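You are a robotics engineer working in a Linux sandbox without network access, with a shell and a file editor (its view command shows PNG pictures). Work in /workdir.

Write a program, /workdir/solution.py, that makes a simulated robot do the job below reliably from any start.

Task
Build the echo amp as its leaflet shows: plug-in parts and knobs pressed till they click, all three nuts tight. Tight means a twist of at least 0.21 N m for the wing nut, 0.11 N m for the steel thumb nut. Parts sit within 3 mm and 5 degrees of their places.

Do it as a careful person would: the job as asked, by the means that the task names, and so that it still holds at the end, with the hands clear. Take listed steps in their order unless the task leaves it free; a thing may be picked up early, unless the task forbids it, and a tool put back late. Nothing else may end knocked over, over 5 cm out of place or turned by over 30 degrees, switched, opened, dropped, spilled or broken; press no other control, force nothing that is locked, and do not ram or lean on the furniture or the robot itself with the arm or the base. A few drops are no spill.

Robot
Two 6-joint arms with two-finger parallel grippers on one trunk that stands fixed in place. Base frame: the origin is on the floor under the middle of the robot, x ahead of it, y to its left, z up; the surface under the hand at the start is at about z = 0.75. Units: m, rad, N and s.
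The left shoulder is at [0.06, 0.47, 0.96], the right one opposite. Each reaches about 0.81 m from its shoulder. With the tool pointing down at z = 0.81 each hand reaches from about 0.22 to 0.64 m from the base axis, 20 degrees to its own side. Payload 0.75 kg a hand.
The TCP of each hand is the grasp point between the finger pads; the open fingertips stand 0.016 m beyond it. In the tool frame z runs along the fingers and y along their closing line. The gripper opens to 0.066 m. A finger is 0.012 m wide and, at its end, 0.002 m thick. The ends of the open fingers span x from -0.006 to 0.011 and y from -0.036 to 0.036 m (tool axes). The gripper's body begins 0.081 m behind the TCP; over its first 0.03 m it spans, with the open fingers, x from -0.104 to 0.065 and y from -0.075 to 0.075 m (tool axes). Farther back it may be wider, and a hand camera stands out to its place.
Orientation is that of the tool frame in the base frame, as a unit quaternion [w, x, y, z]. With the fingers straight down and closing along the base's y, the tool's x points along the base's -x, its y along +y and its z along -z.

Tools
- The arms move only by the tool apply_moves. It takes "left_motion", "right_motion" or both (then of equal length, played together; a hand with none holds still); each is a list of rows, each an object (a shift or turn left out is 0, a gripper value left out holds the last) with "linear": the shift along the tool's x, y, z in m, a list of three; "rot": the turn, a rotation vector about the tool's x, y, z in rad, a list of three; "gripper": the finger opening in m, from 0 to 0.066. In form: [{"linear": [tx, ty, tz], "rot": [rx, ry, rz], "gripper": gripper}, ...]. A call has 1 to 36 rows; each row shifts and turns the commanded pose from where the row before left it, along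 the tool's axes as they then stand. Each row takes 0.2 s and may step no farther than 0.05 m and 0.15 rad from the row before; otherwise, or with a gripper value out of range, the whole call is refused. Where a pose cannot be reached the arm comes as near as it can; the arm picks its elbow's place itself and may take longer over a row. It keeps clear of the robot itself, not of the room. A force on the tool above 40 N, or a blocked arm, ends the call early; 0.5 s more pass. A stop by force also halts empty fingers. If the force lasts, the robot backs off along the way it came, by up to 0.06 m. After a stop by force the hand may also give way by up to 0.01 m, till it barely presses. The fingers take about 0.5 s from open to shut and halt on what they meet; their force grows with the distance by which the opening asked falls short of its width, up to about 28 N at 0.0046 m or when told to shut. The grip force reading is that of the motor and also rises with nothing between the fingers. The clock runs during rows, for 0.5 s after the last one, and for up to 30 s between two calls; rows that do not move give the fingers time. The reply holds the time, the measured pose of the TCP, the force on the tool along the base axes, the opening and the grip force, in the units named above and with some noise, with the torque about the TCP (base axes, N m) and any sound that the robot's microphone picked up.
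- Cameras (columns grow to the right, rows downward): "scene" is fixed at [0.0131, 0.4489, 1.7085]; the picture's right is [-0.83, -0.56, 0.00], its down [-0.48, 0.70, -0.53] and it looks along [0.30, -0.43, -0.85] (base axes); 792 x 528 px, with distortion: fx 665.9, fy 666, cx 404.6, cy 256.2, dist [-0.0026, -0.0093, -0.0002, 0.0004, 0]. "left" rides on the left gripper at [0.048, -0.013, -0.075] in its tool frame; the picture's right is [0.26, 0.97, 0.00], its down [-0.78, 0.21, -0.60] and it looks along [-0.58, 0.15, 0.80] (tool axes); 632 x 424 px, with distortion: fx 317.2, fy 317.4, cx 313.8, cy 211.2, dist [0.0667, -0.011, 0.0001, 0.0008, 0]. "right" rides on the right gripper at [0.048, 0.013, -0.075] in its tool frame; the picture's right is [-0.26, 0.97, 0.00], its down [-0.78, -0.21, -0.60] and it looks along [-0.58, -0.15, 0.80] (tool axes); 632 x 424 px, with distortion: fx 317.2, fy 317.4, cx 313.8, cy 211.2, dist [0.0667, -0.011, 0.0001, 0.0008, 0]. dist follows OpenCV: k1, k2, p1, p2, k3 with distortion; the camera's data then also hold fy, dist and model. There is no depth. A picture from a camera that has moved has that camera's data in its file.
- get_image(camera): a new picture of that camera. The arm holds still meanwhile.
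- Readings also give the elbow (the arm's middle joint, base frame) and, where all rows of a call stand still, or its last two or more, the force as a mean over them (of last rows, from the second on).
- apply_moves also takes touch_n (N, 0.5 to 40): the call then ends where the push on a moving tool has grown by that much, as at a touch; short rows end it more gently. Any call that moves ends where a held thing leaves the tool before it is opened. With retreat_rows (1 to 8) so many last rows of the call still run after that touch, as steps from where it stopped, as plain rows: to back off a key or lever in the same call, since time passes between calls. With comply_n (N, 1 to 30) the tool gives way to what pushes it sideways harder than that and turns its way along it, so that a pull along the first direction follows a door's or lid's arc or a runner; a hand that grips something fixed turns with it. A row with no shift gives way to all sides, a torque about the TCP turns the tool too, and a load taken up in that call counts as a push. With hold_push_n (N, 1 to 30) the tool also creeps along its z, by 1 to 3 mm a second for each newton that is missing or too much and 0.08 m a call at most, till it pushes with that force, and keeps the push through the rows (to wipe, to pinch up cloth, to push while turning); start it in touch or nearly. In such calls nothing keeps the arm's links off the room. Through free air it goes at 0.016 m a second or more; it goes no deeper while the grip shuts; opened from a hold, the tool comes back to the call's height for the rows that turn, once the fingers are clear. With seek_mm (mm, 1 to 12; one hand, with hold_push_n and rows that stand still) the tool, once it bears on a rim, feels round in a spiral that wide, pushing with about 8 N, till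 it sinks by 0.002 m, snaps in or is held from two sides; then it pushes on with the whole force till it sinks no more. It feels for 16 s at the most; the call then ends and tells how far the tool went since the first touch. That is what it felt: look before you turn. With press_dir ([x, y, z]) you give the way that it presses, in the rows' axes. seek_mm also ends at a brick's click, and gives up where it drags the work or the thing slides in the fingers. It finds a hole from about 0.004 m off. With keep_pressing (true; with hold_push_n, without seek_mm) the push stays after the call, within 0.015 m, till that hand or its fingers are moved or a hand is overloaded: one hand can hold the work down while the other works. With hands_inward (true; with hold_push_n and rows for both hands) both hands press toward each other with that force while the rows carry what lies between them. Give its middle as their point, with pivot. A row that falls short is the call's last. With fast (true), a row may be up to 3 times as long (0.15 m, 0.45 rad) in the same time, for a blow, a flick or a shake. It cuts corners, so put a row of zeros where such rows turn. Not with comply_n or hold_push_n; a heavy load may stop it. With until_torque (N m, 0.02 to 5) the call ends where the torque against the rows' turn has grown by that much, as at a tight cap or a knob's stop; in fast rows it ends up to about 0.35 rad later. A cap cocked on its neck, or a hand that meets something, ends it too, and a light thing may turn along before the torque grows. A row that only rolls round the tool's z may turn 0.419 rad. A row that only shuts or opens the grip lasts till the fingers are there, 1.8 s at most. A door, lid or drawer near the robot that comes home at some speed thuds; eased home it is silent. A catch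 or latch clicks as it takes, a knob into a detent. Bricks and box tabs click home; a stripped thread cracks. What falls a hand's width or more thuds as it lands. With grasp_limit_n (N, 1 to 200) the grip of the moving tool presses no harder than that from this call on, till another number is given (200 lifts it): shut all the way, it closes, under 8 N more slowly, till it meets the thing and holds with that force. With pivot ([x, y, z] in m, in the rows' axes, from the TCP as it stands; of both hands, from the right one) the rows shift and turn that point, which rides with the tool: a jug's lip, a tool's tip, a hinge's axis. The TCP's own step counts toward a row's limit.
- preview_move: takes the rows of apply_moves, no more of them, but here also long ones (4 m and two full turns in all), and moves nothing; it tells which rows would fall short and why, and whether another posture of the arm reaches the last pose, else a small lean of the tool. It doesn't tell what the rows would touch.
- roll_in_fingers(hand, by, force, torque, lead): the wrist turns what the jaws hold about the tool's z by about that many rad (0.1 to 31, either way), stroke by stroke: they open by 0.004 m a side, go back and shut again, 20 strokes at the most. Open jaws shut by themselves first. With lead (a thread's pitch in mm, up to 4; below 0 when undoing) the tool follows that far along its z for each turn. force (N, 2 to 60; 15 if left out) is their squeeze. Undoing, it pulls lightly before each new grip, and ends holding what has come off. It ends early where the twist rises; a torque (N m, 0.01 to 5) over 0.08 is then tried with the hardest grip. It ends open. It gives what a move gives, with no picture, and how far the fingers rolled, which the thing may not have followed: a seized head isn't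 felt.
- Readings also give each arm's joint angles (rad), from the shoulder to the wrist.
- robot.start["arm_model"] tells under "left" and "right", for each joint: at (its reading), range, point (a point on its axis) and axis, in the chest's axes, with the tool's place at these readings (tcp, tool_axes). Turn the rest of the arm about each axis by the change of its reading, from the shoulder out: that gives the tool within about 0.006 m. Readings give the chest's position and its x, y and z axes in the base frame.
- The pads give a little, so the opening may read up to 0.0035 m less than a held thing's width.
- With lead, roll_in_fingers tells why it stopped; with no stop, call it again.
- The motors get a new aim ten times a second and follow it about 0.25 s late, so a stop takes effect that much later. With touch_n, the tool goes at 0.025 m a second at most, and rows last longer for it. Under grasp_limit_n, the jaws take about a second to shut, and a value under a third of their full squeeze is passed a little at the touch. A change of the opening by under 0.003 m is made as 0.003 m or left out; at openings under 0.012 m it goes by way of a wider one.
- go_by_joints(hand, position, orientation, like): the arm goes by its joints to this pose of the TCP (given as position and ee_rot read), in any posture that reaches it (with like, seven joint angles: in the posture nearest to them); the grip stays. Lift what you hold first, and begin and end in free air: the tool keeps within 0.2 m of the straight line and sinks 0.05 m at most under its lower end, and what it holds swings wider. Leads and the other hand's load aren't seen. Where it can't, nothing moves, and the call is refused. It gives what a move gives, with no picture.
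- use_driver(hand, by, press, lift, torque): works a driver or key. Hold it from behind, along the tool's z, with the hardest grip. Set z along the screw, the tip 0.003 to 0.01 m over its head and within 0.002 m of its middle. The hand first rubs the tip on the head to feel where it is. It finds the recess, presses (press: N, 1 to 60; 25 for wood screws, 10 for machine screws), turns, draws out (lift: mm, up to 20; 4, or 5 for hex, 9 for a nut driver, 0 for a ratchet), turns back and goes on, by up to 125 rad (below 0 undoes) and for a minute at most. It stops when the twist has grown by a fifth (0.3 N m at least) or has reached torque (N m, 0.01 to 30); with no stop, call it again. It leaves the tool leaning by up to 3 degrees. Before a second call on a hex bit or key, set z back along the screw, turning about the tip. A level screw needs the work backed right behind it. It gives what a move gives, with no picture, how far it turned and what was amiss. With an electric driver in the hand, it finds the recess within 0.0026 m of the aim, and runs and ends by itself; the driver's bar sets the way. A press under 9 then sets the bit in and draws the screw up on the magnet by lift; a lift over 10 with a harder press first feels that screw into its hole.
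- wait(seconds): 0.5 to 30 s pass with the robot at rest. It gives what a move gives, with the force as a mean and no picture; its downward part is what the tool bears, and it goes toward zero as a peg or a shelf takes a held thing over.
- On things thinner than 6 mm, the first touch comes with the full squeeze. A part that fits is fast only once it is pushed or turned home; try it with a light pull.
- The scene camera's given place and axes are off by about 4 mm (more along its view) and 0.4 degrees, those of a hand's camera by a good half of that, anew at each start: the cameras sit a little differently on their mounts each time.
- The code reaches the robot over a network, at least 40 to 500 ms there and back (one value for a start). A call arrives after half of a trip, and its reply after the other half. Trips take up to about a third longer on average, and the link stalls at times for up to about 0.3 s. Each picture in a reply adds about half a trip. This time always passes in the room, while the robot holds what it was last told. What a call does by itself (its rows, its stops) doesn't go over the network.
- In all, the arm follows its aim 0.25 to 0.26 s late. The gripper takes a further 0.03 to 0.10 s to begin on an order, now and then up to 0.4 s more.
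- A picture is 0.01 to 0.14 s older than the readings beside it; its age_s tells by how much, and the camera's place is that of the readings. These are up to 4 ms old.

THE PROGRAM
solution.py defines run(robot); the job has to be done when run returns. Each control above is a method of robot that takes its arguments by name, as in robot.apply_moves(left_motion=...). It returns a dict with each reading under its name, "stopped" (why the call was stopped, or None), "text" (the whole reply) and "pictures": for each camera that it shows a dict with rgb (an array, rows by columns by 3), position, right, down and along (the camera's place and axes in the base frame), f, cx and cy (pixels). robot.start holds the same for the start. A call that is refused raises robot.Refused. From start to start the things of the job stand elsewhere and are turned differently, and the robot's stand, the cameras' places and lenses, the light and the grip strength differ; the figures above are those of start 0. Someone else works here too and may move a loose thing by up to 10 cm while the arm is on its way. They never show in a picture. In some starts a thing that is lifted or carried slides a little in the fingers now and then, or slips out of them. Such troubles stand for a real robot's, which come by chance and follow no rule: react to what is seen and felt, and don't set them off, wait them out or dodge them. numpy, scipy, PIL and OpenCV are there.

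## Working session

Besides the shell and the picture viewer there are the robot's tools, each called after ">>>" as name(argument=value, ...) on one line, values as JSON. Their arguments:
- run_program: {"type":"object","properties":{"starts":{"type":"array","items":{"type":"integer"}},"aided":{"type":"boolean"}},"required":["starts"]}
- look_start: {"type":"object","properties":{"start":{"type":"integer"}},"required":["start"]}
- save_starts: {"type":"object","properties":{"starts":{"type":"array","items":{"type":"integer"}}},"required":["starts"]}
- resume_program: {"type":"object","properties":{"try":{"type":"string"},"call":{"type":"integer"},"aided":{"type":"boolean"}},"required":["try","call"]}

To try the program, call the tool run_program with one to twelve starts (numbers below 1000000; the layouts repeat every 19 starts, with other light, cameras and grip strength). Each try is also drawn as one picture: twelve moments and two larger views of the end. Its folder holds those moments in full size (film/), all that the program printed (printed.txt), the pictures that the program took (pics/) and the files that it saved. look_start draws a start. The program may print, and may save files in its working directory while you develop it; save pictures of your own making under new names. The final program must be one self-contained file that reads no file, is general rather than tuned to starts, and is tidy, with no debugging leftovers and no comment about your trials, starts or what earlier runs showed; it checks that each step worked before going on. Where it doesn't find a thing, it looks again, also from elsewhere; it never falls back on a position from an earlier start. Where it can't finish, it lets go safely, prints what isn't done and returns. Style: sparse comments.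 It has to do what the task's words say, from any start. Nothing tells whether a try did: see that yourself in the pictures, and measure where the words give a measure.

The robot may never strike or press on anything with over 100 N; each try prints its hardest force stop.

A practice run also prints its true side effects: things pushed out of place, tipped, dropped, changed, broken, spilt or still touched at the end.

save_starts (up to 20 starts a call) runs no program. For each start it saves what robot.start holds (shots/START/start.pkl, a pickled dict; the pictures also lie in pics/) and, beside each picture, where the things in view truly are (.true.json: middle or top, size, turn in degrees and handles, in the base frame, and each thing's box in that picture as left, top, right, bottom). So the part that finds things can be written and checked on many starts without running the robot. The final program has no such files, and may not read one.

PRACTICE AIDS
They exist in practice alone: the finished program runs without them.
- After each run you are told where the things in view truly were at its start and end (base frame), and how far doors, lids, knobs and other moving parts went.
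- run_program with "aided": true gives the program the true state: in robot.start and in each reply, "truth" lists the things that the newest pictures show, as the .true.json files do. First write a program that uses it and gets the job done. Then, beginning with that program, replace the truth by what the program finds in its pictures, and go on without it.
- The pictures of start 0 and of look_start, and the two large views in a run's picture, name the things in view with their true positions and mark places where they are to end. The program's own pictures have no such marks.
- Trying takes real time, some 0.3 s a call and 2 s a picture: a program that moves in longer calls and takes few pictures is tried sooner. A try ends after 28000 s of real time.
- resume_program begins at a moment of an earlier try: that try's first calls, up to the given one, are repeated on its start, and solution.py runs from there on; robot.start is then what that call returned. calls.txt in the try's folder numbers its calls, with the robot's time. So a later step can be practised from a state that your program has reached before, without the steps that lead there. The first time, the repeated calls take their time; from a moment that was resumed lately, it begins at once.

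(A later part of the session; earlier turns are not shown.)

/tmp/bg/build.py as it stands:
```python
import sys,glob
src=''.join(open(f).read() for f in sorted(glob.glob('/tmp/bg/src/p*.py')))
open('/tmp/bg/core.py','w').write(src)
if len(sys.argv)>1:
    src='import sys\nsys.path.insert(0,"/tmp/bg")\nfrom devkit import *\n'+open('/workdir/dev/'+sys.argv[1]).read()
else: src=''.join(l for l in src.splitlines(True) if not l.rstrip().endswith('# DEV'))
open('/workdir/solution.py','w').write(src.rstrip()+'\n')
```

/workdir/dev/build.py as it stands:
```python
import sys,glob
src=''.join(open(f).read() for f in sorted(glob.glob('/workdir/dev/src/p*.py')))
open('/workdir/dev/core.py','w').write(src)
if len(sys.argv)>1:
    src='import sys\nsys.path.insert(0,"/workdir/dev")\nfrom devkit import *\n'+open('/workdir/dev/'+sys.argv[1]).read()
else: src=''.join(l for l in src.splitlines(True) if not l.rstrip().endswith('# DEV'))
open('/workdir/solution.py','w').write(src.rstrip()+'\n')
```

>>> run_program(starts=[311,312,313,314,315,316,317,318,319,320,321,322], aided=false)

```text
start 311: the program ran to its end; ended at 2292 s after 1767 calls; force stops 0; side effects: none; picture: runs/077_start311/film.png
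truly, at the start (base frame, m): amplifier chassis middle [0.518, 0.074, 0.786], turned -97.0 degrees; ring transformer middle [0.369, 0.096, 0.763], turned 37.0 degrees; clamp disc middle [0.351, 0.293, 0.754], turned -75.0 degrees; main board middle [0.547, -0.133, 0.764], turned -84.0 degrees; tone board middle [0.403, -0.304, 0.775], turned -64.0 degrees; amplifier hood middle [0.499, 0.351, 0.795], turned -105.0 degrees; wing nut middle [0.366, 0.515, 0.757], turned -127.0 degrees; capacitor middle [0.571, -0.406, 0.758], turned -89.0 degrees; capacitor middle [0.553, -0.286, 0.758], turned 56.0 degrees; heat sink middle [0.666, -0.349, 0.757], turned -10.0 degrees; relay middle [0.608, -0.36, 0.758], turned 32.0 degrees; blue player module middle [0.393, -0.135, 0.769], turned -86.0 degrees; red radio module middle [0.396, -0.18, 0.769], turned -86.0 degrees; flat fuse middle [0.695, -0.258, 0.753], turned 141.0 degrees; steel thumb nut middle [0.446, -0.094, 0.755], turned 135.0 degrees; steel thumb nut middle [0.664, -0.196, 0.755], turned -121.0 degrees
truly, at the end (base frame, m): amplifier chassis middle [0.368, 0.016, 0.786], turned -93.0 degrees; amplifier hood middle [0.369, 0.015, 0.802], turned -93.0 degrees; steel thumb nut middle [0.348, -0.071, 0.816], turned -29.0 degrees; steel thumb nut middle [0.356, 0.104, 0.816], turned -164.0 degrees; amplifier knob middle [0.321, -0.001, 0.821], turned -60.0 degrees; amplifier knob middle [0.323, 0.037, 0.821], turned 19.0 degrees; amplifier knob middle [0.319, -0.039, 0.821], turned -173.0 degrees; amplifier knob middle [0.325, 0.075, 0.821], turned -87.0 degrees; short white lead middle [0.363, -0.485, 0.752]; wide white plug middle [0.342, -0.571, 0.754], turned -90.0 degrees; narrow white plug middle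 [0.384, -0.571, 0.753], turned 93.0 degrees; short white lead middle [0.445, -0.485, 0.752]; wide white plug middle [0.424, -0.571, 0.754], turned -90.0 degrees; narrow white plug middle [0.466, -0.571, 0.753], turned 93.0 degrees; wide white plug middle [0.506, -0.571, 0.754], turned -90.0 degrees; short white lead middle [0.527, -0.485, 0.752]
Setback: the capacitor is not where it was.
The amp is built.

start 312: the program ran to its end; ended at 2374 s after 1723 calls; force stops 0; side effects: none; picture: runs/077_start312/film.png
truly, at the start (base frame, m): amplifier chassis middle [0.463, 0.06, 0.786], turned -88.0 degrees; ring transformer middle [0.308, 0.195, 0.763], turned -32.0 degrees; clamp disc middle [0.302, 0.328, 0.754], turned -61.0 degrees; main board middle [0.489, -0.137, 0.764], turned -89.0 degrees; tone board middle [0.61, -0.268, 0.772], turned 113.0 degrees; amplifier hood middle [0.483, 0.332, 0.795], turned -90.0 degrees; wing nut middle [0.376, 0.361, 0.757], turned 13.0 degrees; capacitor middle [0.325, -0.363, 0.758], turned 49.0 degrees; capacitor middle [0.378, -0.299, 0.758], turned -107.0 degrees; heat sink middle [0.395, -0.38, 0.757], turned 96.0 degrees; relay middle [0.485, -0.244, 0.758], turned -154.0 degrees; blue player module middle [0.342, -0.133, 0.769], turned -101.0 degrees; red radio module middle [0.333, -0.177, 0.769], turned -101.0 degrees; flat fuse middle [0.529, -0.257, 0.753], turned -120.0 degrees; steel thumb nut middle [0.407, -0.076, 0.755], turned 117.0 degrees; steel thumb nut middle [0.526, -0.326, 0.755], turned 55.0 degrees
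truly, at the end (base frame, m): amplifier chassis middle [0.312, 0.024, 0.786], turned -86.0 degrees; amplifier hood middle [0.311, 0.024, 0.802], turned -86.0 degrees; steel thumb nut middle [0.289, 0.111, 0.816], turned -134.0 degrees; steel thumb nut middle [0.302, -0.065, 0.816], turned -101.0 degrees; amplifier knob middle [0.267, 0.002, 0.821], turned 13.0 degrees; amplifier knob middle [0.27, -0.036, 0.821], turned 16.0 degrees; amplifier knob middle [0.261, 0.077, 0.821], turned -87.0 degrees; amplifier knob middle [0.264, 0.039, 0.821], turned -11.0 degrees; short white lead middle [0.313, -0.485, 0.752]; short white lead middle [0.395, -0.485, 0.752]; narrow white plug middle [0.334, -0.571, 0.753], turned 93.0 degrees; wide white plug middle [0.292, -0.572, 0.754], turned -90.0 degrees; wide white plug middle [0.374, -0.572, 0.754], turned -90.0 degrees; narrow white plug middle [0.416, -0.571, 0.753], turned 93.0 degrees; short white lead middle [0.477, -0.485, 0.752]; wide white plug middle [0.456, -0.572, 0.754], turned -90.0 degrees
Setback: the hood is not where it was.
The amp is built.

start 313: the program ran to its end; ended at 2800 s after 2060 calls; force stops 0; side effects: none; picture: runs/077_start313/film.png
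truly, at the start (base frame, m): amplifier chassis middle [0.478, 0.045, 0.786], turned -87.0 degrees; ring transformer middle [0.336, 0.19, 0.763], turned -171.0 degrees; clamp disc middle [0.312, 0.301, 0.754], turned -58.0 degrees; main board middle [0.532, -0.214, 0.764], turned -89.0 degrees; tone board middle [0.432, -0.158, 0.783], turned 87.0 degrees; amplifier hood middle [0.478, 0.319, 0.795], turned -86.0 degrees; wing nut middle [0.361, 0.078, 0.757], turned 25.0 degrees; capacitor middle [0.278, -0.278, 0.758], turned 40.0 degrees; capacitor middle [0.383, -0.327, 0.758], turned -173.0 degrees; heat sink middle [0.472, -0.312, 0.757], turned -172.0 degrees; relay middle [0.641, -0.319, 0.758], turned -98.0 degrees; blue player module middle [0.367, -0.081, 0.769], turned -89.0 degrees; red radio module middle [0.368, -0.126, 0.769], turned -89.0 degrees; flat fuse middle [0.315, -0.218, 0.753], turned 115.0 degrees; steel thumb nut middle [0.477, -0.229, 0.755], turned 175.0 degrees; steel thumb nut middle [0.463, -0.145, 0.755], turned 84.0 degrees
truly, at the end (base frame, m): amplifier chassis middle [0.33, 0.066, 0.786], turned -86.0 degrees; amplifier hood middle [0.331, 0.066, 0.802], turned -86.0 degrees; steel thumb nut middle [0.32, -0.023, 0.816], turned 20.0 degrees; steel thumb nut middle [0.308, 0.153, 0.816], turned 81.0 degrees; amplifier knob middle [0.281, 0.121, 0.821], turned 109.0 degrees; amplifier knob middle [0.286, 0.045, 0.821], turned 119.0 degrees; amplifier knob middle [0.288, 0.007, 0.821], turned -169.0 degrees; amplifier knob middle [0.283, 0.083, 0.821], turned -33.0 degrees; short white lead middle [0.313, -0.535, 0.752]; short white lead middle [0.395, -0.535, 0.752]; narrow white plug middle [0.334, -0.621, 0.753],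 turned 93.0 degrees; wide white plug middle [0.292, -0.622, 0.754], turned -90.0 degrees; wide white plug middle [0.374, -0.622, 0.754], turned -90.0 degrees; short white lead middle [0.477, -0.535, 0.752]; narrow white plug middle [0.416, -0.621, 0.753], turned 93.0 degrees; wide white plug middle [0.456, -0.622, 0.754], turned -90.0 degrees
Setback: the ring transformer is not where it was.
Setback: the relay is not where it was.
Setback: no way to bring the relay to its place.
The amp is built.

start 314: the program ran to its end; ended at 2084 s after 1553 calls; force stops 0; side effects: none; picture: runs/077_start314/film.png
truly, at the start (base frame, m): amplifier chassis middle [0.447, 0.032, 0.786], turned -80.0 degrees; ring transformer middle [0.311, 0.087, 0.763], turned 99.0 degrees; clamp disc middle [0.59, 0.309, 0.754], turned 168.0 degrees; main board middle [0.501, -0.203, 0.764], turned -92.0 degrees; tone board middle [0.58, -0.314, 0.772], turned -7.0 degrees; amplifier hood middle [0.44, 0.267, 0.795], turned -87.0 degrees; wing nut middle [0.303, 0.178, 0.757], turned -149.0 degrees; capacitor middle [0.543, -0.363, 0.758], turned -84.0 degrees; capacitor middle [0.628, -0.433, 0.758], turned 117.0 degrees; heat sink middle [0.462, -0.331, 0.757], turned 156.0 degrees; relay middle [0.325, -0.398, 0.758], turned 126.0 degrees; blue player module middle [0.357, -0.15, 0.769], turned -76.0 degrees; red radio module middle [0.368, -0.193, 0.769], turned -76.0 degrees; flat fuse middle [0.285, -0.066, 0.753], turned -26.0 degrees; steel thumb nut middle [0.404, -0.341, 0.755], turned 81.0 degrees; steel thumb nut middle [0.273, -0.243, 0.755], turned -88.0 degrees
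truly, at the end (base frame, m): amplifier chassis middle [0.336, 0.012, 0.786], turned -77.0 degrees; amplifier hood middle [0.336, 0.012, 0.802], turned -77.0 degrees; steel thumb nut middle [0.34, -0.078, 0.816], turned -79.0 degrees; steel thumb nut middle [0.301, 0.094, 0.816], turned -41.0 degrees; amplifier knob middle [0.287, 0.02, 0.821], turned -26.0 degrees; amplifier knob middle [0.278, 0.057, 0.821], turned -176.0 degrees; amplifier knob middle [0.295, -0.017, 0.821], turned 117.0 degrees; amplifier knob middle [0.304, -0.054, 0.821], turned 139.0 degrees; short white lead middle [0.313, -0.535, 0.752]; short white lead middle [0.395, -0.535, 0.752]; narrow white plug middle [0.334, -0.621, 0.753], turned 93.0 degrees; wide white plug middle [0.374, -0.622, 0.754], turned -90.0 degrees; short white lead middle [0.477, -0.535, 0.752]; narrow white plug middle [0.416, -0.621, 0.753], turned 93.0 degrees; wide white plug middle [0.456, -0.622, 0.754], turned -90.0 degrees; narrow white plug middle [0.498, -0.621, 0.753], turned 93.0 degrees
The amp is built.

start 315: the program ran to its end; ended at 2457 s after 1637 calls; force stops 0; side effects: none; picture: runs/077_start315/film.png
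truly, at the start (base frame, m): amplifier chassis middle [0.466, -0.017, 0.786], turned -84.0 degrees; ring transformer middle [0.306, -0.095, 0.763], turned -137.0 degrees; clamp disc middle [0.594, 0.312, 0.754], turned 58.0 degrees; main board middle [0.497, -0.23, 0.764], turned -99.0 degrees; tone board middle [0.369, -0.499, 0.779], turned -81.0 degrees; amplifier hood middle [0.467, 0.222, 0.795], turned -94.0 degrees; wing nut middle [0.291, 0.156, 0.757], turned 104.0 degrees; capacitor middle [0.316, -0.249, 0.758], turned 11.0 degrees; capacitor middle [0.553, -0.395, 0.758], turned -13.0 degrees; heat sink middle [0.285, -0.189, 0.757], turned -131.0 degrees; relay middle [0.298, -0.337, 0.758], turned 45.0 degrees; blue player module middle [0.377, -0.171, 0.769], turned -89.0 degrees; red radio module middle [0.377, -0.216, 0.769], turned -89.0 degrees; flat fuse middle [0.429, -0.148, 0.753], turned 180.0 degrees; steel thumb nut middle [0.557, -0.313, 0.755], turned -174.0 degrees; steel thumb nut middle [0.348, -0.449, 0.755], turned -140.0 degrees
truly, at the end (base frame, m): amplifier chassis middle [0.324, -0.002, 0.786], turned -82.0 degrees; amplifier hood middle [0.324, -0.003, 0.802], turned -82.0 degrees; steel thumb nut middle [0.296, 0.083, 0.816], turned 141.0 degrees; steel thumb nut middle [0.32, -0.091, 0.816], turned 63.0 degrees; amplifier knob middle [0.286, -0.065, 0.821], turned 132.0 degrees; amplifier knob middle [0.27, 0.048, 0.821], turned 100.0 degrees; amplifier knob middle [0.275, 0.01, 0.821], turned 56.0 degrees; amplifier knob middle [0.28, -0.027, 0.821], turned -145.0 degrees; short white lead middle [0.313, -0.585, 0.752]; short white lead middle [0.395, -0.585, 0.752]; short white lead middle [0.477, -0.585, 0.752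]; narrow white plug middle [0.334, -0.671, 0.753], turned 93.0 degrees; wide white plug middle [0.292, -0.672, 0.754], turned -90.0 degrees; wide white plug middle [0.374, -0.672, 0.754], turned -90.0 degrees; narrow white plug middle [0.416, -0.671, 0.753], turned 94.0 degrees; wide white plug middle [0.456, -0.672, 0.754], turned -90.0 degrees
Setback: no thumb nut is in sight.
The amp is built.

start 316: the program ran to its end; ended at 2669 s after 1678 calls; force stops 0; side effects: none; picture: runs/077_start316/film.png
truly, at the start (base frame, m): amplifier chassis middle [0.516, 0.053, 0.786], turned -91.0 degrees; ring transformer middle [0.356, 0.069, 0.763], turned 174.0 degrees; clamp disc middle [0.376, 0.474, 0.754], turned -57.0 degrees; main board middle [0.547, -0.132, 0.764], turned -85.0 degrees; tone board middle [0.665, -0.269, 0.772], turned -2.0 degrees; amplifier hood middle [0.495, 0.331, 0.795], turned -89.0 degrees; capacitor middle [0.347, -0.143, 0.758], turned 160.0 degrees; capacitor middle [0.579, -0.32, 0.758], turned -24.0 degrees; heat sink middle [0.663, -0.36, 0.757], turned 155.0 degrees; relay middle [0.325, -0.069, 0.758], turned -118.0 degrees; blue player module middle [0.424, -0.102, 0.769], turned -92.0 degrees; red radio module middle [0.422, -0.146, 0.769], turned -92.0 degrees; flat fuse middle [0.481, -0.229, 0.753], turned 91.0 degrees; steel thumb nut middle [0.557, -0.262, 0.755], turned 127.0 degrees; steel thumb nut middle [0.482, -0.382, 0.755], turned -57.0 degrees; amplifier knob middle [0.506, 0.515, 0.758], turned 134.0 degrees
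truly, at the end (base frame, m): amplifier chassis middle [0.349, 0.052, 0.786], turned -85.0 degrees; amplifier hood middle [0.348, 0.052, 0.802], turned -85.0 degrees; steel thumb nut middle [0.325, 0.138, 0.816], turned 104.0 degrees; steel thumb nut middle [0.34, -0.037, 0.816], turned 145.0 degrees; amplifier knob middle [0.298, 0.105, 0.821], turned 168.0 degrees; amplifier knob middle [0.304, 0.03, 0.821], turned -136.0 degrees; amplifier knob middle [0.307, -0.008, 0.821], turned 51.0 degrees; amplifier knob middle [0.301, 0.068, 0.821], turned -170.0 degrees; short white lead middle [0.363, -0.485, 0.752]; wide white plug middle [0.342, -0.571, 0.754], turned -90.0 degrees; narrow white plug middle [0.384, -0.571, 0.753], turned 93.0 degrees; short white lead middle [0.445, -0.485, 0.752]; wide white plug middle [0.424, -0.571, 0.754], turned -90.0 degrees; narrow white plug middle [0.466, -0.571, 0.753], turned 93.0 degrees; short white lead middle [0.527, -0.485, 0.752]; narrow white plug middle [0.548, -0.571, 0.753], turned 93.0 degrees
Setback: stopped in row 7 (right hand): the held thing left the tool; the commanded pose is now the measured one.
The amp is built.

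start 317: the program ran to its end; ended at 1168 s after 637 calls; force stops 0; side effects: none; picture: runs/077_start317/film.png
truly, at the start (base frame, m): amplifier chassis middle [0.432, -0.029, 0.786], turned -178.0 degrees; ring transformer middle [0.302, 0.287, 0.763], turned 158.0 degrees; clamp disc middle [0.628, 0.172, 0.754], turned 178.0 degrees; main board middle [0.505, -0.315, 0.764], turned -85.0 degrees; tone board middle [0.433, -0.162, 0.772], turned 156.0 degrees; amplifier hood middle [0.473, 0.177, 0.795], turned -90.0 degrees; wing nut middle [0.291, 0.129, 0.757], turned -148.0 degrees; capacitor middle [0.604, -0.393, 0.758], turned 72.0 degrees; capacitor middle [0.355, -0.443, 0.758], turned 174.0 degrees; heat sink middle [0.545, -0.432, 0.757], turned 9.0 degrees; relay middle [0.291, -0.165, 0.758], turned -107.0 degrees; blue player module middle [0.286, -0.259, 0.769], turned -71.0 degrees; red radio module middle [0.301, -0.302, 0.769], turned -71.0 degrees; flat fuse middle [0.306, -0.4, 0.753], turned 68.0 degrees; steel thumb nut middle [0.469, -0.417, 0.755], turned 81.0 degrees; steel thumb nut middle [0.488, -0.551, 0.755], turned -117.0 degrees
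truly, at the end (base frame, m): amplifier chassis middle [0.364, 0.052, 0.786], turned -175.0 degrees; ring transformer middle [0.429, 0.028, 0.77], turned -64.0 degrees; clamp disc middle [0.628, 0.172, 0.754], turned 178.0 degrees; main board middle [0.505, -0.315, 0.764], turned -85.0 degrees; tone board middle [0.499, -0.15, 0.772], turned -75.0 degrees; amplifier hood middle [0.478, 0.232, 0.795], turned -15.0 degrees; wing nut middle [0.289, 0.187, 0.757], turned -90.0 degrees; capacitor middle [0.604, -0.393, 0.758], turned 72.0 degrees; capacitor middle [0.355, -0.443, 0.758], turned 174.0 degrees; heat sink middle [0.545, -0.432, 0.757], turned 9.0 degrees; relay middle [0.432, -0.488, 0.758], turned -180.0 degrees; blue player module middle [0.286, -0.259, 0.769], turned -71.0 degrees; red radio module middle [0.301, -0.302, 0.769], turned -71.0 degrees; flat fuse middle [0.306, -0.4, 0.753], turned 68.0 degrees; steel thumb nut middle [0.469, -0.417, 0.755], turned 81.0 degrees; steel thumb nut middle [0.488, -0.551, 0.755], turned -117.0 degrees
Setback: no way to bring the hood to its place.
Setback: no way to bring the hood to its place.
Setback: no way to bring the hood to its place.
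Setback: the hood is not in the fingers as it was.
Setback: no clamp disc is in sight.
Not done: clamp disc, wing nut, tone board, main board, fuse, relay, capacitor, capacitor, heat sink, blue module, red module, hood, thumb nut, thumb nut, knob, knob, knob, knob.

start 318: the program ran to its end; ended at 2236 s after 1187 calls; force stops 0; side effects: am can1 on the floor; picture: runs/077_start318/film.png
truly, at the start (base frame, m): amplifier chassis middle [0.418, 0.112, 0.786], turned 174.0 degrees; ring transformer middle [0.398, 0.256, 0.763], turned 147.0 degrees; clamp disc middle [0.379, 0.435, 0.754], turned -127.0 degrees; main board middle [0.573, -0.077, 0.764], turned -85.0 degrees; tone board middle [0.578, -0.334, 0.772], turned 173.0 degrees; amplifier hood middle [0.53, 0.376, 0.795], turned -93.0 degrees; wing nut middle [0.327, 0.318, 0.757], turned 43.0 degrees; capacitor middle [0.495, -0.197, 0.758], turned -7.0 degrees; capacitor middle [0.334, -0.04, 0.758], turned -130.0 degrees; heat sink middle [0.583, -0.2, 0.757], turned 21.0 degrees; relay middle [0.561, 0.103, 0.758], turned -9.0 degrees; blue player module middle [0.418, -0.043, 0.769], turned -87.0 degrees; red radio module middle [0.42, -0.088, 0.769], turned -87.0 degrees; flat fuse middle [0.455, -0.276, 0.753], turned 99.0 degrees; steel thumb nut middle [0.557, 0.05, 0.755], turned 179.0 degrees; steel thumb nut middle [0.442, -0.338, 0.755], turned 119.0 degrees
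truly, at the end (base frame, m): amplifier chassis middle [0.408, 0.105, 0.786], turned 177.0 degrees; ring transformer middle [0.467, 0.071, 0.77], turned 180.0 degrees; clamp disc middle [0.468, 0.071, 0.787], turned 105.0 degrees; main board middle [0.371, 0.078, 0.77], turned 176.0 degrees; tone board middle [0.411, 0.151, 0.802], turned 177.0 degrees; amplifier hood middle [0.53, 0.376, 0.795], turned -93.0 degrees; wing nut middle [0.468, 0.072, 0.798], turned -86.0 degrees; capacitor middle [0.411, 0.062, 0.782], turned 136.0 degrees; heat sink middle [0.583, -0.2, 0.757], turned 21.0 degrees; relay middle [0.329, 0.066, 0.777], turned 176.0 degrees; blue player module middle [0.419, -0.031, 0.758], turned 93.0 degrees; red radio module middle [0.42, -0.088, 0.769], turned -87.0 degrees; flat fuse middle [0.333, 0.09, 0.777], turned -4.0 degrees; steel thumb nut middle [0.557, 0.05, 0.755], turned 179.0 degrees; steel thumb nut middle [0.442, -0.338, 0.755], turned 119.0 degrees; amplifier knob middle [0.398, 0.541, 0.758], turned 1.0 degrees
Setback: stopped in row 1 (left hand): the held thing left the tool; the commanded pose is now the measured one.
Setback: stopped in row 14 (right hand): the held thing left the tool; the commanded pose is now the measured one.
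Setback: the fuse is not where it was.
Setback: no way to bring the capacitor to its place.
Setback: the capacitor is not where it was.
Setback: the capacitor is not where it was.
Setback: the capacitor is not where it was.
Setback: the capacitor is not where it was.
Not done: capacitor, heat sink, blue module, red module, hood, thumb nut, thumb nut, knob, knob, knob, knob.

start 319: the program ran to its end; ended at 2070 s after 1529 calls; force stops 0; side effects: none; picture: runs/077_start319/film.png
truly, at the start (base frame, m): amplifier chassis middle [0.424, -0.052, 0.786], turned 87.0 degrees; ring transformer middle [0.334, 0.144, 0.763], turned 13.0 degrees; clamp disc middle [0.297, -0.076, 0.754], turned -146.0 degrees; main board middle [0.504, -0.266, 0.764], turned -92.0 degrees; tone board middle [0.366, -0.479, 0.772], turned 90.0 degrees; amplifier hood middle [0.46, 0.178, 0.795], turned -86.0 degrees; wing nut middle [0.432, 0.346, 0.757], turned 133.0 degrees; capacitor middle [0.518, -0.44, 0.758], turned -159.0 degrees; capacitor middle [0.391, -0.204, 0.758], turned -141.0 degrees; heat sink middle [0.314, -0.541, 0.757], turned 81.0 degrees; relay middle [0.593, -0.434, 0.758], turned 101.0 degrees; blue player module middle [0.362, -0.264, 0.769], turned -104.0 degrees; red radio module middle [0.352, -0.308, 0.769], turned -104.0 degrees; flat fuse middle [0.474, -0.403, 0.753], turned -59.0 degrees; steel thumb nut middle [0.442, -0.455, 0.755], turned -155.0 degrees; steel thumb nut middle [0.278, -0.387, 0.755], turned 114.0 degrees
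truly, at the end (base frame, m): amplifier chassis middle [0.331, -0.041, 0.786], turned 89.0 degrees; amplifier hood middle [0.331, -0.042, 0.802], turned 89.0 degrees; steel thumb nut middle [0.345, -0.129, 0.816], turned 53.0 degrees; steel thumb nut middle [0.348, 0.046, 0.816], turned 108.0 degrees; amplifier knob middle [0.377, -0.023, 0.821], turned -92.0 degrees; amplifier knob middle [0.377, 0.015, 0.821], turned 31.0 degrees; amplifier knob middle [0.375, -0.099, 0.821], turned -20.0 degrees; amplifier knob middle [0.376, -0.061, 0.821], turned -2.0 degrees; short white lead middle [0.313, -0.635, 0.752]; short white lead middle [0.395, -0.635, 0.752]; module holder middle [0.348, -0.308, 0.754], turned -103.0 degrees; narrow board rest middle [0.433, -0.298, 0.755], turned -90.0 degrees; short white lead middle [0.477, -0.635, 0.752]; narrow white plug middle [0.334, -0.721, 0.753], turned 93.0 degrees; wide white plug middle [0.374, -0.722, 0.754], turned -90.0 degrees; narrow white plug middle [0.416, -0.721, 0.753], turned 93.0 degrees
The amp is built.

start 320: the program ran to its end; ended at 2270 s after 1745 calls; force stops 0; side effects: none; picture: runs/077_start320/film.png
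truly, at the start (base frame, m): amplifier chassis middle [0.439, -0.087, 0.786], turned 91.0 degrees; ring transformer middle [0.313, -0.043, 0.763], turned -111.0 degrees; clamp disc middle [0.317, 0.175, 0.754], turned -107.0 degrees; main board middle [0.516, -0.28, 0.764], turned -80.0 degrees; tone board middle [0.349, -0.402, 0.777], turned -89.0 degrees; amplifier hood middle [0.465, 0.14, 0.795], turned -86.0 degrees; wing nut middle [0.623, 0.191, 0.757], turned -170.0 degrees; capacitor middle [0.278, -0.155, 0.758], turned -47.0 degrees; capacitor middle [0.285, -0.36, 0.758], turned -61.0 degrees; heat sink middle [0.422, -0.425, 0.757], turned 12.0 degrees; relay middle [0.56, -0.393, 0.758], turned 52.0 degrees; blue player module middle [0.363, -0.257, 0.769], turned -102.0 degrees; red radio module middle [0.353, -0.301, 0.769], turned -102.0 degrees; flat fuse middle [0.608, -0.304, 0.753], turned 13.0 degrees; steel thumb nut middle [0.363, -0.57, 0.755], turned -10.0 degrees; steel thumb nut middle [0.512, -0.515, 0.755], turned -55.0 degrees
truly, at the end (base frame, m): amplifier chassis middle [0.324, -0.088, 0.786], turned 91.0 degrees; amplifier hood middle [0.324, -0.088, 0.802], turned 91.0 degrees; steel thumb nut middle [0.341, -0.176, 0.816], turned 177.0 degrees; steel thumb nut middle [0.338, 0.0, 0.816], turned 152.0 degrees; amplifier knob middle [0.369, -0.106, 0.821], turned 143.0 degrees; amplifier knob middle [0.369, -0.068, 0.821], turned 152.0 degrees; amplifier knob middle [0.37, -0.144, 0.821], turned 26.0 degrees; amplifier knob middle [0.368, -0.03, 0.821], turned 13.0 degrees; short white lead middle [0.313, -0.635, 0.752]; short white lead middle [0.395, -0.635, 0.752]; module holder middle [0.35, -0.304, 0.754], turned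 -103.0 degrees; narrow board rest middle [0.433, -0.298, 0.755], turned -90.0 degrees; short white lead middle [0.477, -0.635, 0.752]; narrow white plug middle [0.334, -0.721, 0.753], turned 93.0 degrees; wide white plug middle [0.292, -0.722, 0.754], turned -90.0 degrees; wide white plug middle [0.374, -0.722, 0.754], turned -90.0 degrees
Setback: the grip missed the main board.
The amp is built.

start 321: the program ran to its end; ended at 2206 s after 1652 calls; force stops 0; side effects: none; picture: runs/077_start321/film.png
truly, at the start (base frame, m): amplifier chassis middle [0.454, -0.015, 0.786], turned -101.0 degrees; ring transformer middle [0.31, 0.021, 0.763], turned 6.0 degrees; clamp disc middle [0.469, 0.393, 0.754], turned 159.0 degrees; main board middle [0.497, -0.221, 0.764], turned -103.0 degrees; tone board middle [0.363, -0.296, 0.772], turned 171.0 degrees; amplifier hood middle [0.461, 0.237, 0.795], turned -86.0 degrees; wing nut middle [0.632, 0.268, 0.757], turned 142.0 degrees; capacitor middle [0.425, -0.478, 0.758], turned -10.0 degrees; capacitor middle [0.616, -0.305, 0.758], turned -45.0 degrees; heat sink middle [0.347, -0.4, 0.757], turned 133.0 degrees; relay middle [0.569, -0.284, 0.758], turned 109.0 degrees; blue player module middle [0.312, -0.104, 0.769], turned -108.0 degrees; red radio module middle [0.299, -0.146, 0.769], turned -108.0 degrees; flat fuse middle [0.342, -0.516, 0.753], turned 71.0 degrees; steel thumb nut middle [0.596, -0.357, 0.755], turned -53.0 degrees; steel thumb nut middle [0.533, -0.363, 0.755], turned -48.0 degrees
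truly, at the end (base frame, m): amplifier chassis middle [0.343, 0.036, 0.786], turned -101.0 degrees; amplifier hood middle [0.344, 0.035, 0.802], turned -101.0 degrees; steel thumb nut middle [0.344, 0.125, 0.816], turned -47.0 degrees; steel thumb nut middle [0.311, -0.048, 0.816], turned 153.0 degrees; amplifier knob middle [0.309, 0.101, 0.821], turned 46.0 degrees; amplifier knob middle [0.288, -0.011, 0.821], turned -66.0 degrees; amplifier knob middle [0.302, 0.063, 0.821], turned -23.0 degrees; amplifier knob middle [0.295, 0.026, 0.821], turned 70.0 degrees; short white lead middle [0.313, -0.585, 0.752]; short white lead middle [0.395, -0.585, 0.752]; short white lead middle [0.477, -0.585, 0.752]; narrow white plug middle [0.334, -0.671, 0.753], turned 93.0 degrees; wide white plug middle [0.374, -0.672, 0.754], turned -90.0 degrees; wide white plug middle [0.292, -0.672, 0.754], turned -90.0 degrees; narrow white plug middle [0.416, -0.671, 0.753], turned 93.0 degrees; wide white plug middle [0.456, -0.672, 0.754], turned -90.0 degrees
The amp is built.

start 322: the program ran to its end; ended at 2700 s after 1871 calls; force stops 0; side effects: none; picture: runs/077_start322/film.png
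truly, at the start (base frame, m): amplifier chassis middle [0.451, 0.135, 0.786], turned -104.0 degrees; ring transformer middle [0.399, 0.53, 0.763], turned 4.0 degrees; clamp disc middle [0.311, 0.122, 0.754], turned -167.0 degrees; main board middle [0.513, -0.078, 0.764], turned -90.0 degrees; tone board middle [0.322, -0.024, 0.772], turned 92.0 degrees; amplifier hood middle [0.473, 0.377, 0.795], turned -90.0 degrees; wing nut middle [0.309, 0.371, 0.757], turned 116.0 degrees; capacitor middle [0.379, -0.348, 0.758], turned -107.0 degrees; capacitor middle [0.442, -0.207, 0.758], turned -147.0 degrees; heat sink middle [0.322, -0.214, 0.757], turned -76.0 degrees; relay middle [0.519, -0.24, 0.758], turned -68.0 degrees; blue player module middle [0.376, -0.044, 0.769], turned -95.0 degrees; red radio module middle [0.372, -0.089, 0.769], turned -95.0 degrees; flat fuse middle [0.466, -0.136, 0.753], turned -116.0 degrees; steel thumb nut middle [0.649, -0.211, 0.755], turned -175.0 degrees; steel thumb nut middle [0.583, -0.167, 0.755], turned -27.0 degrees
truly, at the end (base frame, m): amplifier chassis middle [0.334, 0.103, 0.786], turned -105.0 degrees; amplifier hood middle [0.334, 0.103, 0.802], turned -105.0 degrees; steel thumb nut middle [0.295, 0.023, 0.816], turned 117.0 degrees; steel thumb nut middle [0.342, 0.192, 0.816], turned -57.0 degrees; amplifier knob middle [0.305, 0.171, 0.821], turned -92.0 degrees; amplifier knob middle [0.274, 0.061, 0.821], turned -60.0 degrees; amplifier knob middle [0.295, 0.134, 0.821], turned -156.0 degrees; amplifier knob middle [0.285, 0.097, 0.821], turned -60.0 degrees; narrow white plug middle [0.334, -0.521, 0.753], turned 93.0 degrees; wide white plug middle [0.292, -0.522, 0.754], turned -90.0 degrees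; short white lead middle [0.313, -0.435, 0.752]; wide white plug middle [0.374, -0.522, 0.754], turned -90.0 degrees; short white lead middle [0.395, -0.435, 0.752]; narrow white plug middle [0.416, -0.521, 0.753], turned 93.0 degrees; wide white plug middle [0.456, -0.522, 0.754], turned -90.0 degrees; green handset middle [0.508, -0.632, 0.831], turned -90.0 degrees
The amp is built.
```

View /workdir/runs/077_start317/film.png

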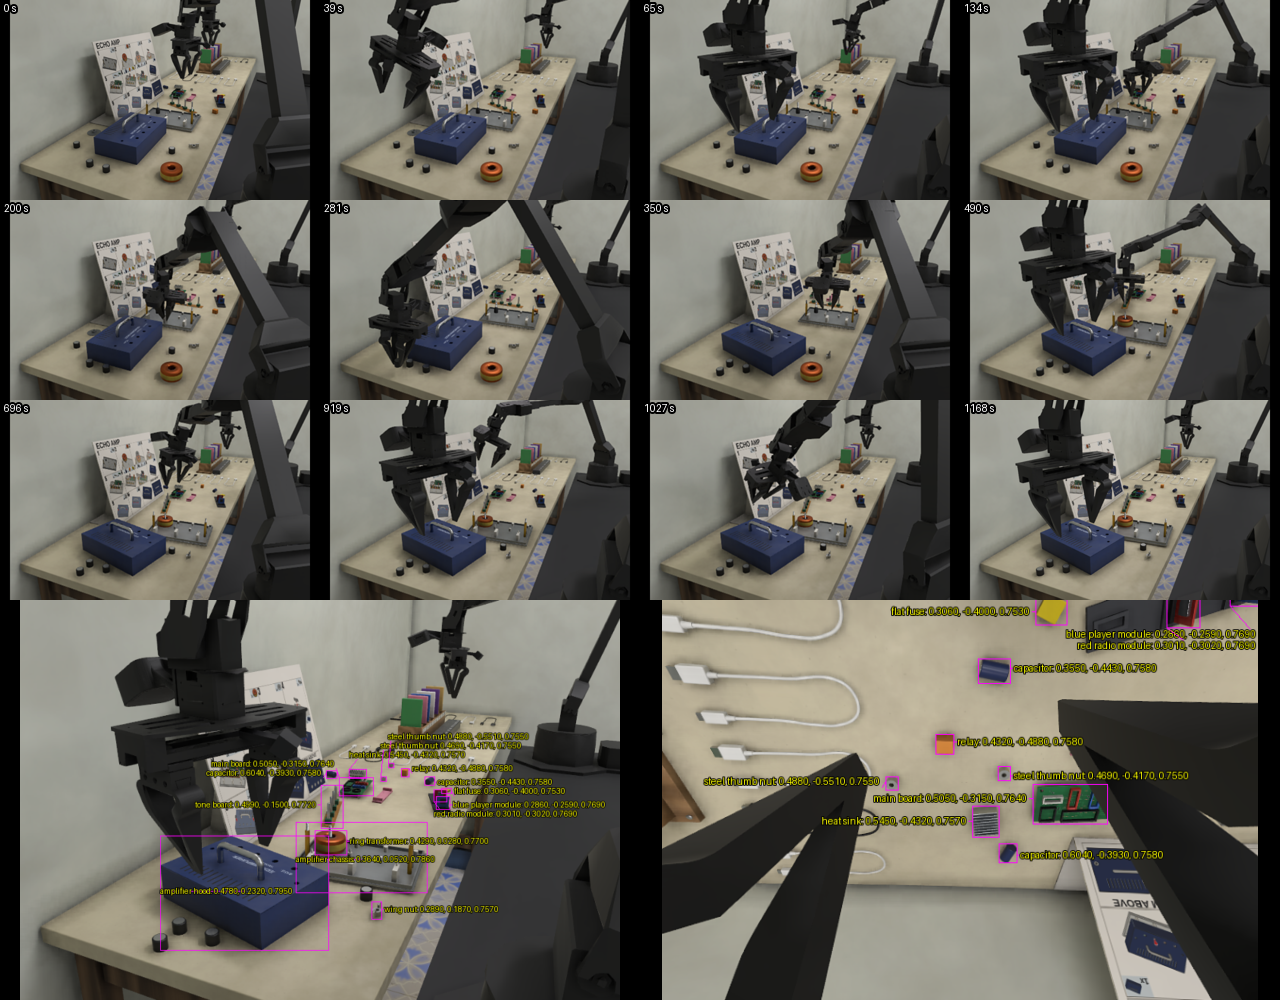

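View /workdir/runs/077_start318/film.png

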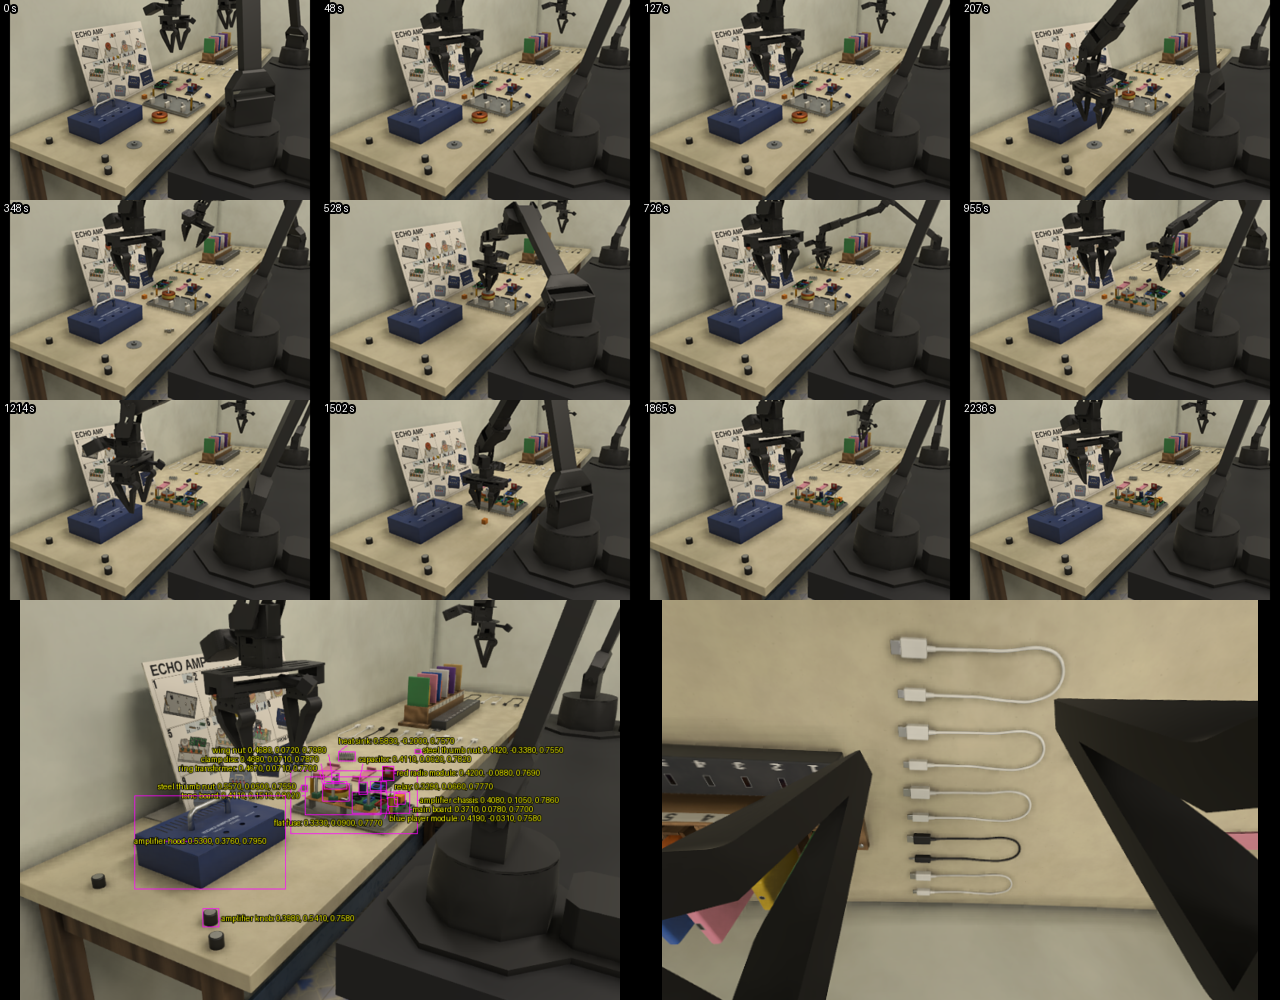

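```bash
cd /workdir; cp solution.py dev/fallback_077.py; sed -n '/^# -* the job/,$p' solution.py
```

```text
# ---------------------------------------------------------------- the job

# Where a hand goes to survey its side of the table: x, y, z, yaw and lean in degrees.
TOUR = ([(320, 120, 1090, 0, 8)] + [(270, y, 960, 0, 0) for y in (20, 190, 360, 520)]
        + [(400, y, 950, 0, 12) for y in (450, 250, 70)]
        + [(480, y, 970, 90, 18) for y in (130, 250, 370)] + [(480, y, 970, -90, 18) for y in (400, 280, 160)])


class Job(Bench):
    def __init__(self, robot):
        super().__init__(robot)
        self.tours = 0

    def survey(self):
        """Tours the table with both hand cameras, each time along another way."""
        shots, offset = [], about(Z, 2.4 * self.tours) @ (30, 0, -15) * (self.tours > 0)
        self.tours += 1
        for arm in self.arms:
            side = np.sign(arm.shoulder[Y])
            for x, y, z, yaw, lean in TOUR:
                R = about(Y, -lean * DEG) @ about(Z, side * (yaw + offset[Y] / 2) * DEG) @ DOWN
                self.travel(arm, pose((x, side * y, z) + offset, R), 66)
                shots.append((arm, arm.reply, arm.picture()))
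        try:
            self.take_stock(shots)
        finally:
            for arm in self.arms:
                arm.pause()

    def toll(self, site, shifts):
        """How awkward it is for either arm to bring its part to a site, with the chassis shifted in these ways."""
        kind, room, tolls = site.kind, self.room(self.things), []
        for arm in self.arms:
            far = norm((site.T[:3, 3] + shifts - arm.shoulder)[:, :2]) + 20 * (kind is HOOD)
            handed = all(norm((thing.place - arm.shoulder)[:2]) > 700 for thing in self.all_of(kind))
            tolls.append((np.maximum(far - 550, 0) / 30) ** 2 + 50 * (site.torque > 0) * (far > 580)
                         + handed * (1.5 + kind.shape.radius / 25))
            if kind.shape.radius > 50 and self.all_of(kind):
                tools = kind.tools[(kind.fines < MAKESHIFT) & (tilt_of(kind.tools) > 2.4)]
                widths = kind.widths[(kind.fines < MAKESHIFT) & (tilt_of(kind.tools) > 2.4)]
                there = grasp_costs(room, arm, shifted(site.T, shifts)[:, None] @ tools, widths, 2.0).min(1)
                here = grasp_costs(room, arm, self.all_of(kind)[0].T @ kind.tools, kind.widths, 0.3).min()
                tolls[-1] += 50 * np.isinf(there) + kind.shape.radius / 8 * np.isinf(here)
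        return np.min(tolls, 0)

    def berth(self, chassis):
        """The shift of the chassis that brings its sites best into reach, and the loose things in its way."""
        shifts = np.array([(x, y, 0) for x in range(-220, 50, 10) for y in range(-150, 160, 10)], float)
        steps = np.linspace(0, 1, 13)[:, None, None, None]
        movable = [thing for thing in self.loose() if thing.kind.perch < 2]
        sole = apply(chassis.T, chassis.shape.footprint(0, 18))
        free = self.room(movable + [chassis]).free_radius(sole + steps * shifts[:, None]).min(2)
        clear = (free[2:] >= np.clip(free[0] - 1, 2, 10)).all(0) | ~shifts.any(1)
        shifts, hinders = shifts[clear], []
        cost = norm(shifts) / 80 + np.maximum(16 - free[-1, clear], 0) / 8 + 0.7 * shifts.any(1)
        cost += sum(self.toll(site, shifts) for site in self.sites)
        for thing in movable:
            points = apply(inverse(chassis.T), apply(thing.T, thing.shape.points) - steps * shifts[:, None])
            gap = (np.abs(points[..., :2]) - chassis.shape.high[:2]).max(-1).min(2)
            hinders.append((gap < np.minimum(gap[0] - 1, 12)).any(0) | (gap[-1] < 14) & (thing.kind is not HOOD))
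            cost += {TONE: 3, HOOD: 8}.get(thing.kind, 1) * hinders[-1]
        best = cost.argmin()
        return shifts[best], [thing for thing, hinder in zip(movable, hinders) if hinder[best]]

    def make_room(self):
        """Clears the way and slides the chassis to where both hands reach it."""
        chassis = self.chassis
        for _ in range(3):
            shift, hindrances = self.berth(chassis)
            lane = apply(chassis.T, chassis.shape.footprint(20))
            self.clear_away(hindrances, [np.r_[lane, lane + shift]])
            if not shift.any():
                return
            self.haul(chassis, shifted(chassis.T, shift))

    def pick(self, site):
        """The part for a site. Like parts are shared out from right to left."""
        spare = sorted((thing for thing in self.loose() if thing.kind is site.kind), key=lambda thing: thing.place[Y])
        places = sorted(other.T[Y, 3] for other in self.sites if other.kind is site.kind and not other.part)
        if not spare:
            screens = [thing for thing in self.loose() if thing.kind is HOOD and self.in_vain == 2]
            self.clear_away(screens, [apply(hood.T, hood.shape.footprint(-30)) for hood in screens])
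            raise Failed(f"no {site.kind.name} is in sight")
        for thing in spare:
            if site.miss(thing)[0] < 12:
                return thing
        return spare[min(places.index(site.T[Y, 3]), len(spare) - 1)]

    def fill(self, site):
        """Does one step of the leaflet. A part that will not click is taken out, and turned over if it may be upside down."""
        thing = site.part or self.pick(site)
        if site.kind is HOOD and not site.part:
            self.make_way(thing, site.T)
        for _ in range(3):
            if not site.part:
                self.insert(thing, site)
            if site.torque:
                self.screw(site)
            elif site.clicks and not site.done:
                self.push_home(site)
                if not site.done and site.base.kind is MAIN:
                    self.tug(site)
            if site.done:
                return self.reseat(site)
            site.disown()
            if not site.clicks:
                break
            if thing.two_way:
                thing.local = thing.local @ site.kind.flip
        raise Failed(f"the {site.kind.name} is not seated")

    def reseat(self, site):
        """Presses the plug-in parts round a site again if one was heard to come loose."""
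        if "pop" in site.arm.heard:
            for other in self.sites:
                if other.clicks and other.done and norm(other.T[:3, 3] - site.T[:3, 3]) < 45:
                    other.done = False
                    self.push_home(other)
                    other.done = True

    def work(self):
        """Goes on from where the job stands."""
        self.survey()
        if not any(site.part for site in self.sites):
            if self.missing():
                self.survey()
            self.sites = leaflet(self.chassis)
            self.make_room()
        for site in self.undone():
            self.fill(site)

    def undone(self):
        return [site for site in self.sites if not site.done]

    def build(self):
        """Works till the amp is built or the same step has gone wrong several times."""
        for arm in self.arms:
            self.measure_fingers(arm, self.robot.start["pictures"][arm.name])
        setbacks = []
        while setbacks.count(len(self.undone())) < 5:
            try:
                return self.work()
            except (Failed, ValueError, self.robot.Refused) as trouble:
                print(f"Setback: {trouble}.")
                setbacks.append(len(self.undone()))
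                for arm in self.arms:
                    if not arm.parked:
                        self.free(arm)
                for thing in self.loose() if self.sites and setbacks.count(setbacks[-1]) > 1 else ():
                    if thing.kind is self.undone()[0].kind:
                        self.forget(thing)


def run(robot):
    job = Job(robot)
    job.build()
    for arm in job.arms:
        with suppress(Failed):
            job.park(arm)
    undone = [site.kind.name for site in job.undone()] if job.sites else ["everything"]
    print("Not done: " + ", ".join(undone) + "." if undone else "The amp is built.")
```

```bash
cd /workdir/dev; python3 build.py e16.py; cat e16.py; cat pc.py; head -30 ../runs/077_start318/calls.txt
```

```text
def run(robot): drive(robot)
# pc.py run t0 t1 [x0 x1 y0 y1 zoom] : the program's pictures in a time span
import cv2,glob,numpy as np,sys
d=glob.glob(f'/workdir/runs/{sys.argv[1]}*')[0]
ts=[float(l.split()[1]) for l in open(d+'/calls.txt') if 'get_image' in l]
fs=sorted([f for f in glob.glob(d+'/pics/*.png') if not f.split('/')[-1].startswith('000')],key=lambda f:int(f.split('/')[-1].split('_')[0]))
assert len(ts)==len(fs),(len(ts),len(fs))
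ims=[cv2.imread(f) for f,t in zip(fs,ts) if float(sys.argv[2])<=t<=float(sys.argv[3])];print([t for t in ts if float(sys.argv[2])<=t<=float(sys.argv[3])])
if len(sys.argv)>4: x0,x1,y0,y1,z=map(int,sys.argv[4:9]);ims=[cv2.resize(i[y0:y1,x0:x1],None,fx=z,fy=z,interpolation=cv2.INTER_CUBIC) for i in ims]
n=min(len(ims),max(1,1300//ims[0].shape[1]));ims+=[0*ims[0]]*(-len(ims)%n)
cv2.imwrite('/tmp/a.png',np.vstack([np.hstack(ims[i:i+n]) for i in range(0,len(ims),n)]))
1 4.1 s apply_moves
2 6.0 s apply_moves
3 6.3 s get_image
4 8.5 s apply_moves
5 8.8 s get_image
6 11.2 s apply_moves
7 11.5 s get_image
8 13.7 s apply_moves
9 14.0 s get_image
10 16.4 s apply_moves
11 16.7 s get_image
12 18.7 s apply_moves
13 19.0 s get_image
14 21.2 s apply_moves
15 21.5 s get_image
16 23.7 s apply_moves
17 24.0 s get_image
18 28.0 s apply_moves
19 28.4 s get_image
20 30.5 s apply_moves
21 30.8 s get_image
22 32.8 s apply_moves
23 33.1 s get_image
24 39.9 s apply_moves
25 40.3 s get_image
26 42.1 s apply_moves
27 42.4 s get_image
28 44.1 s apply_moves
29 44.5 s get_image
30 47.9 s apply_moves
```

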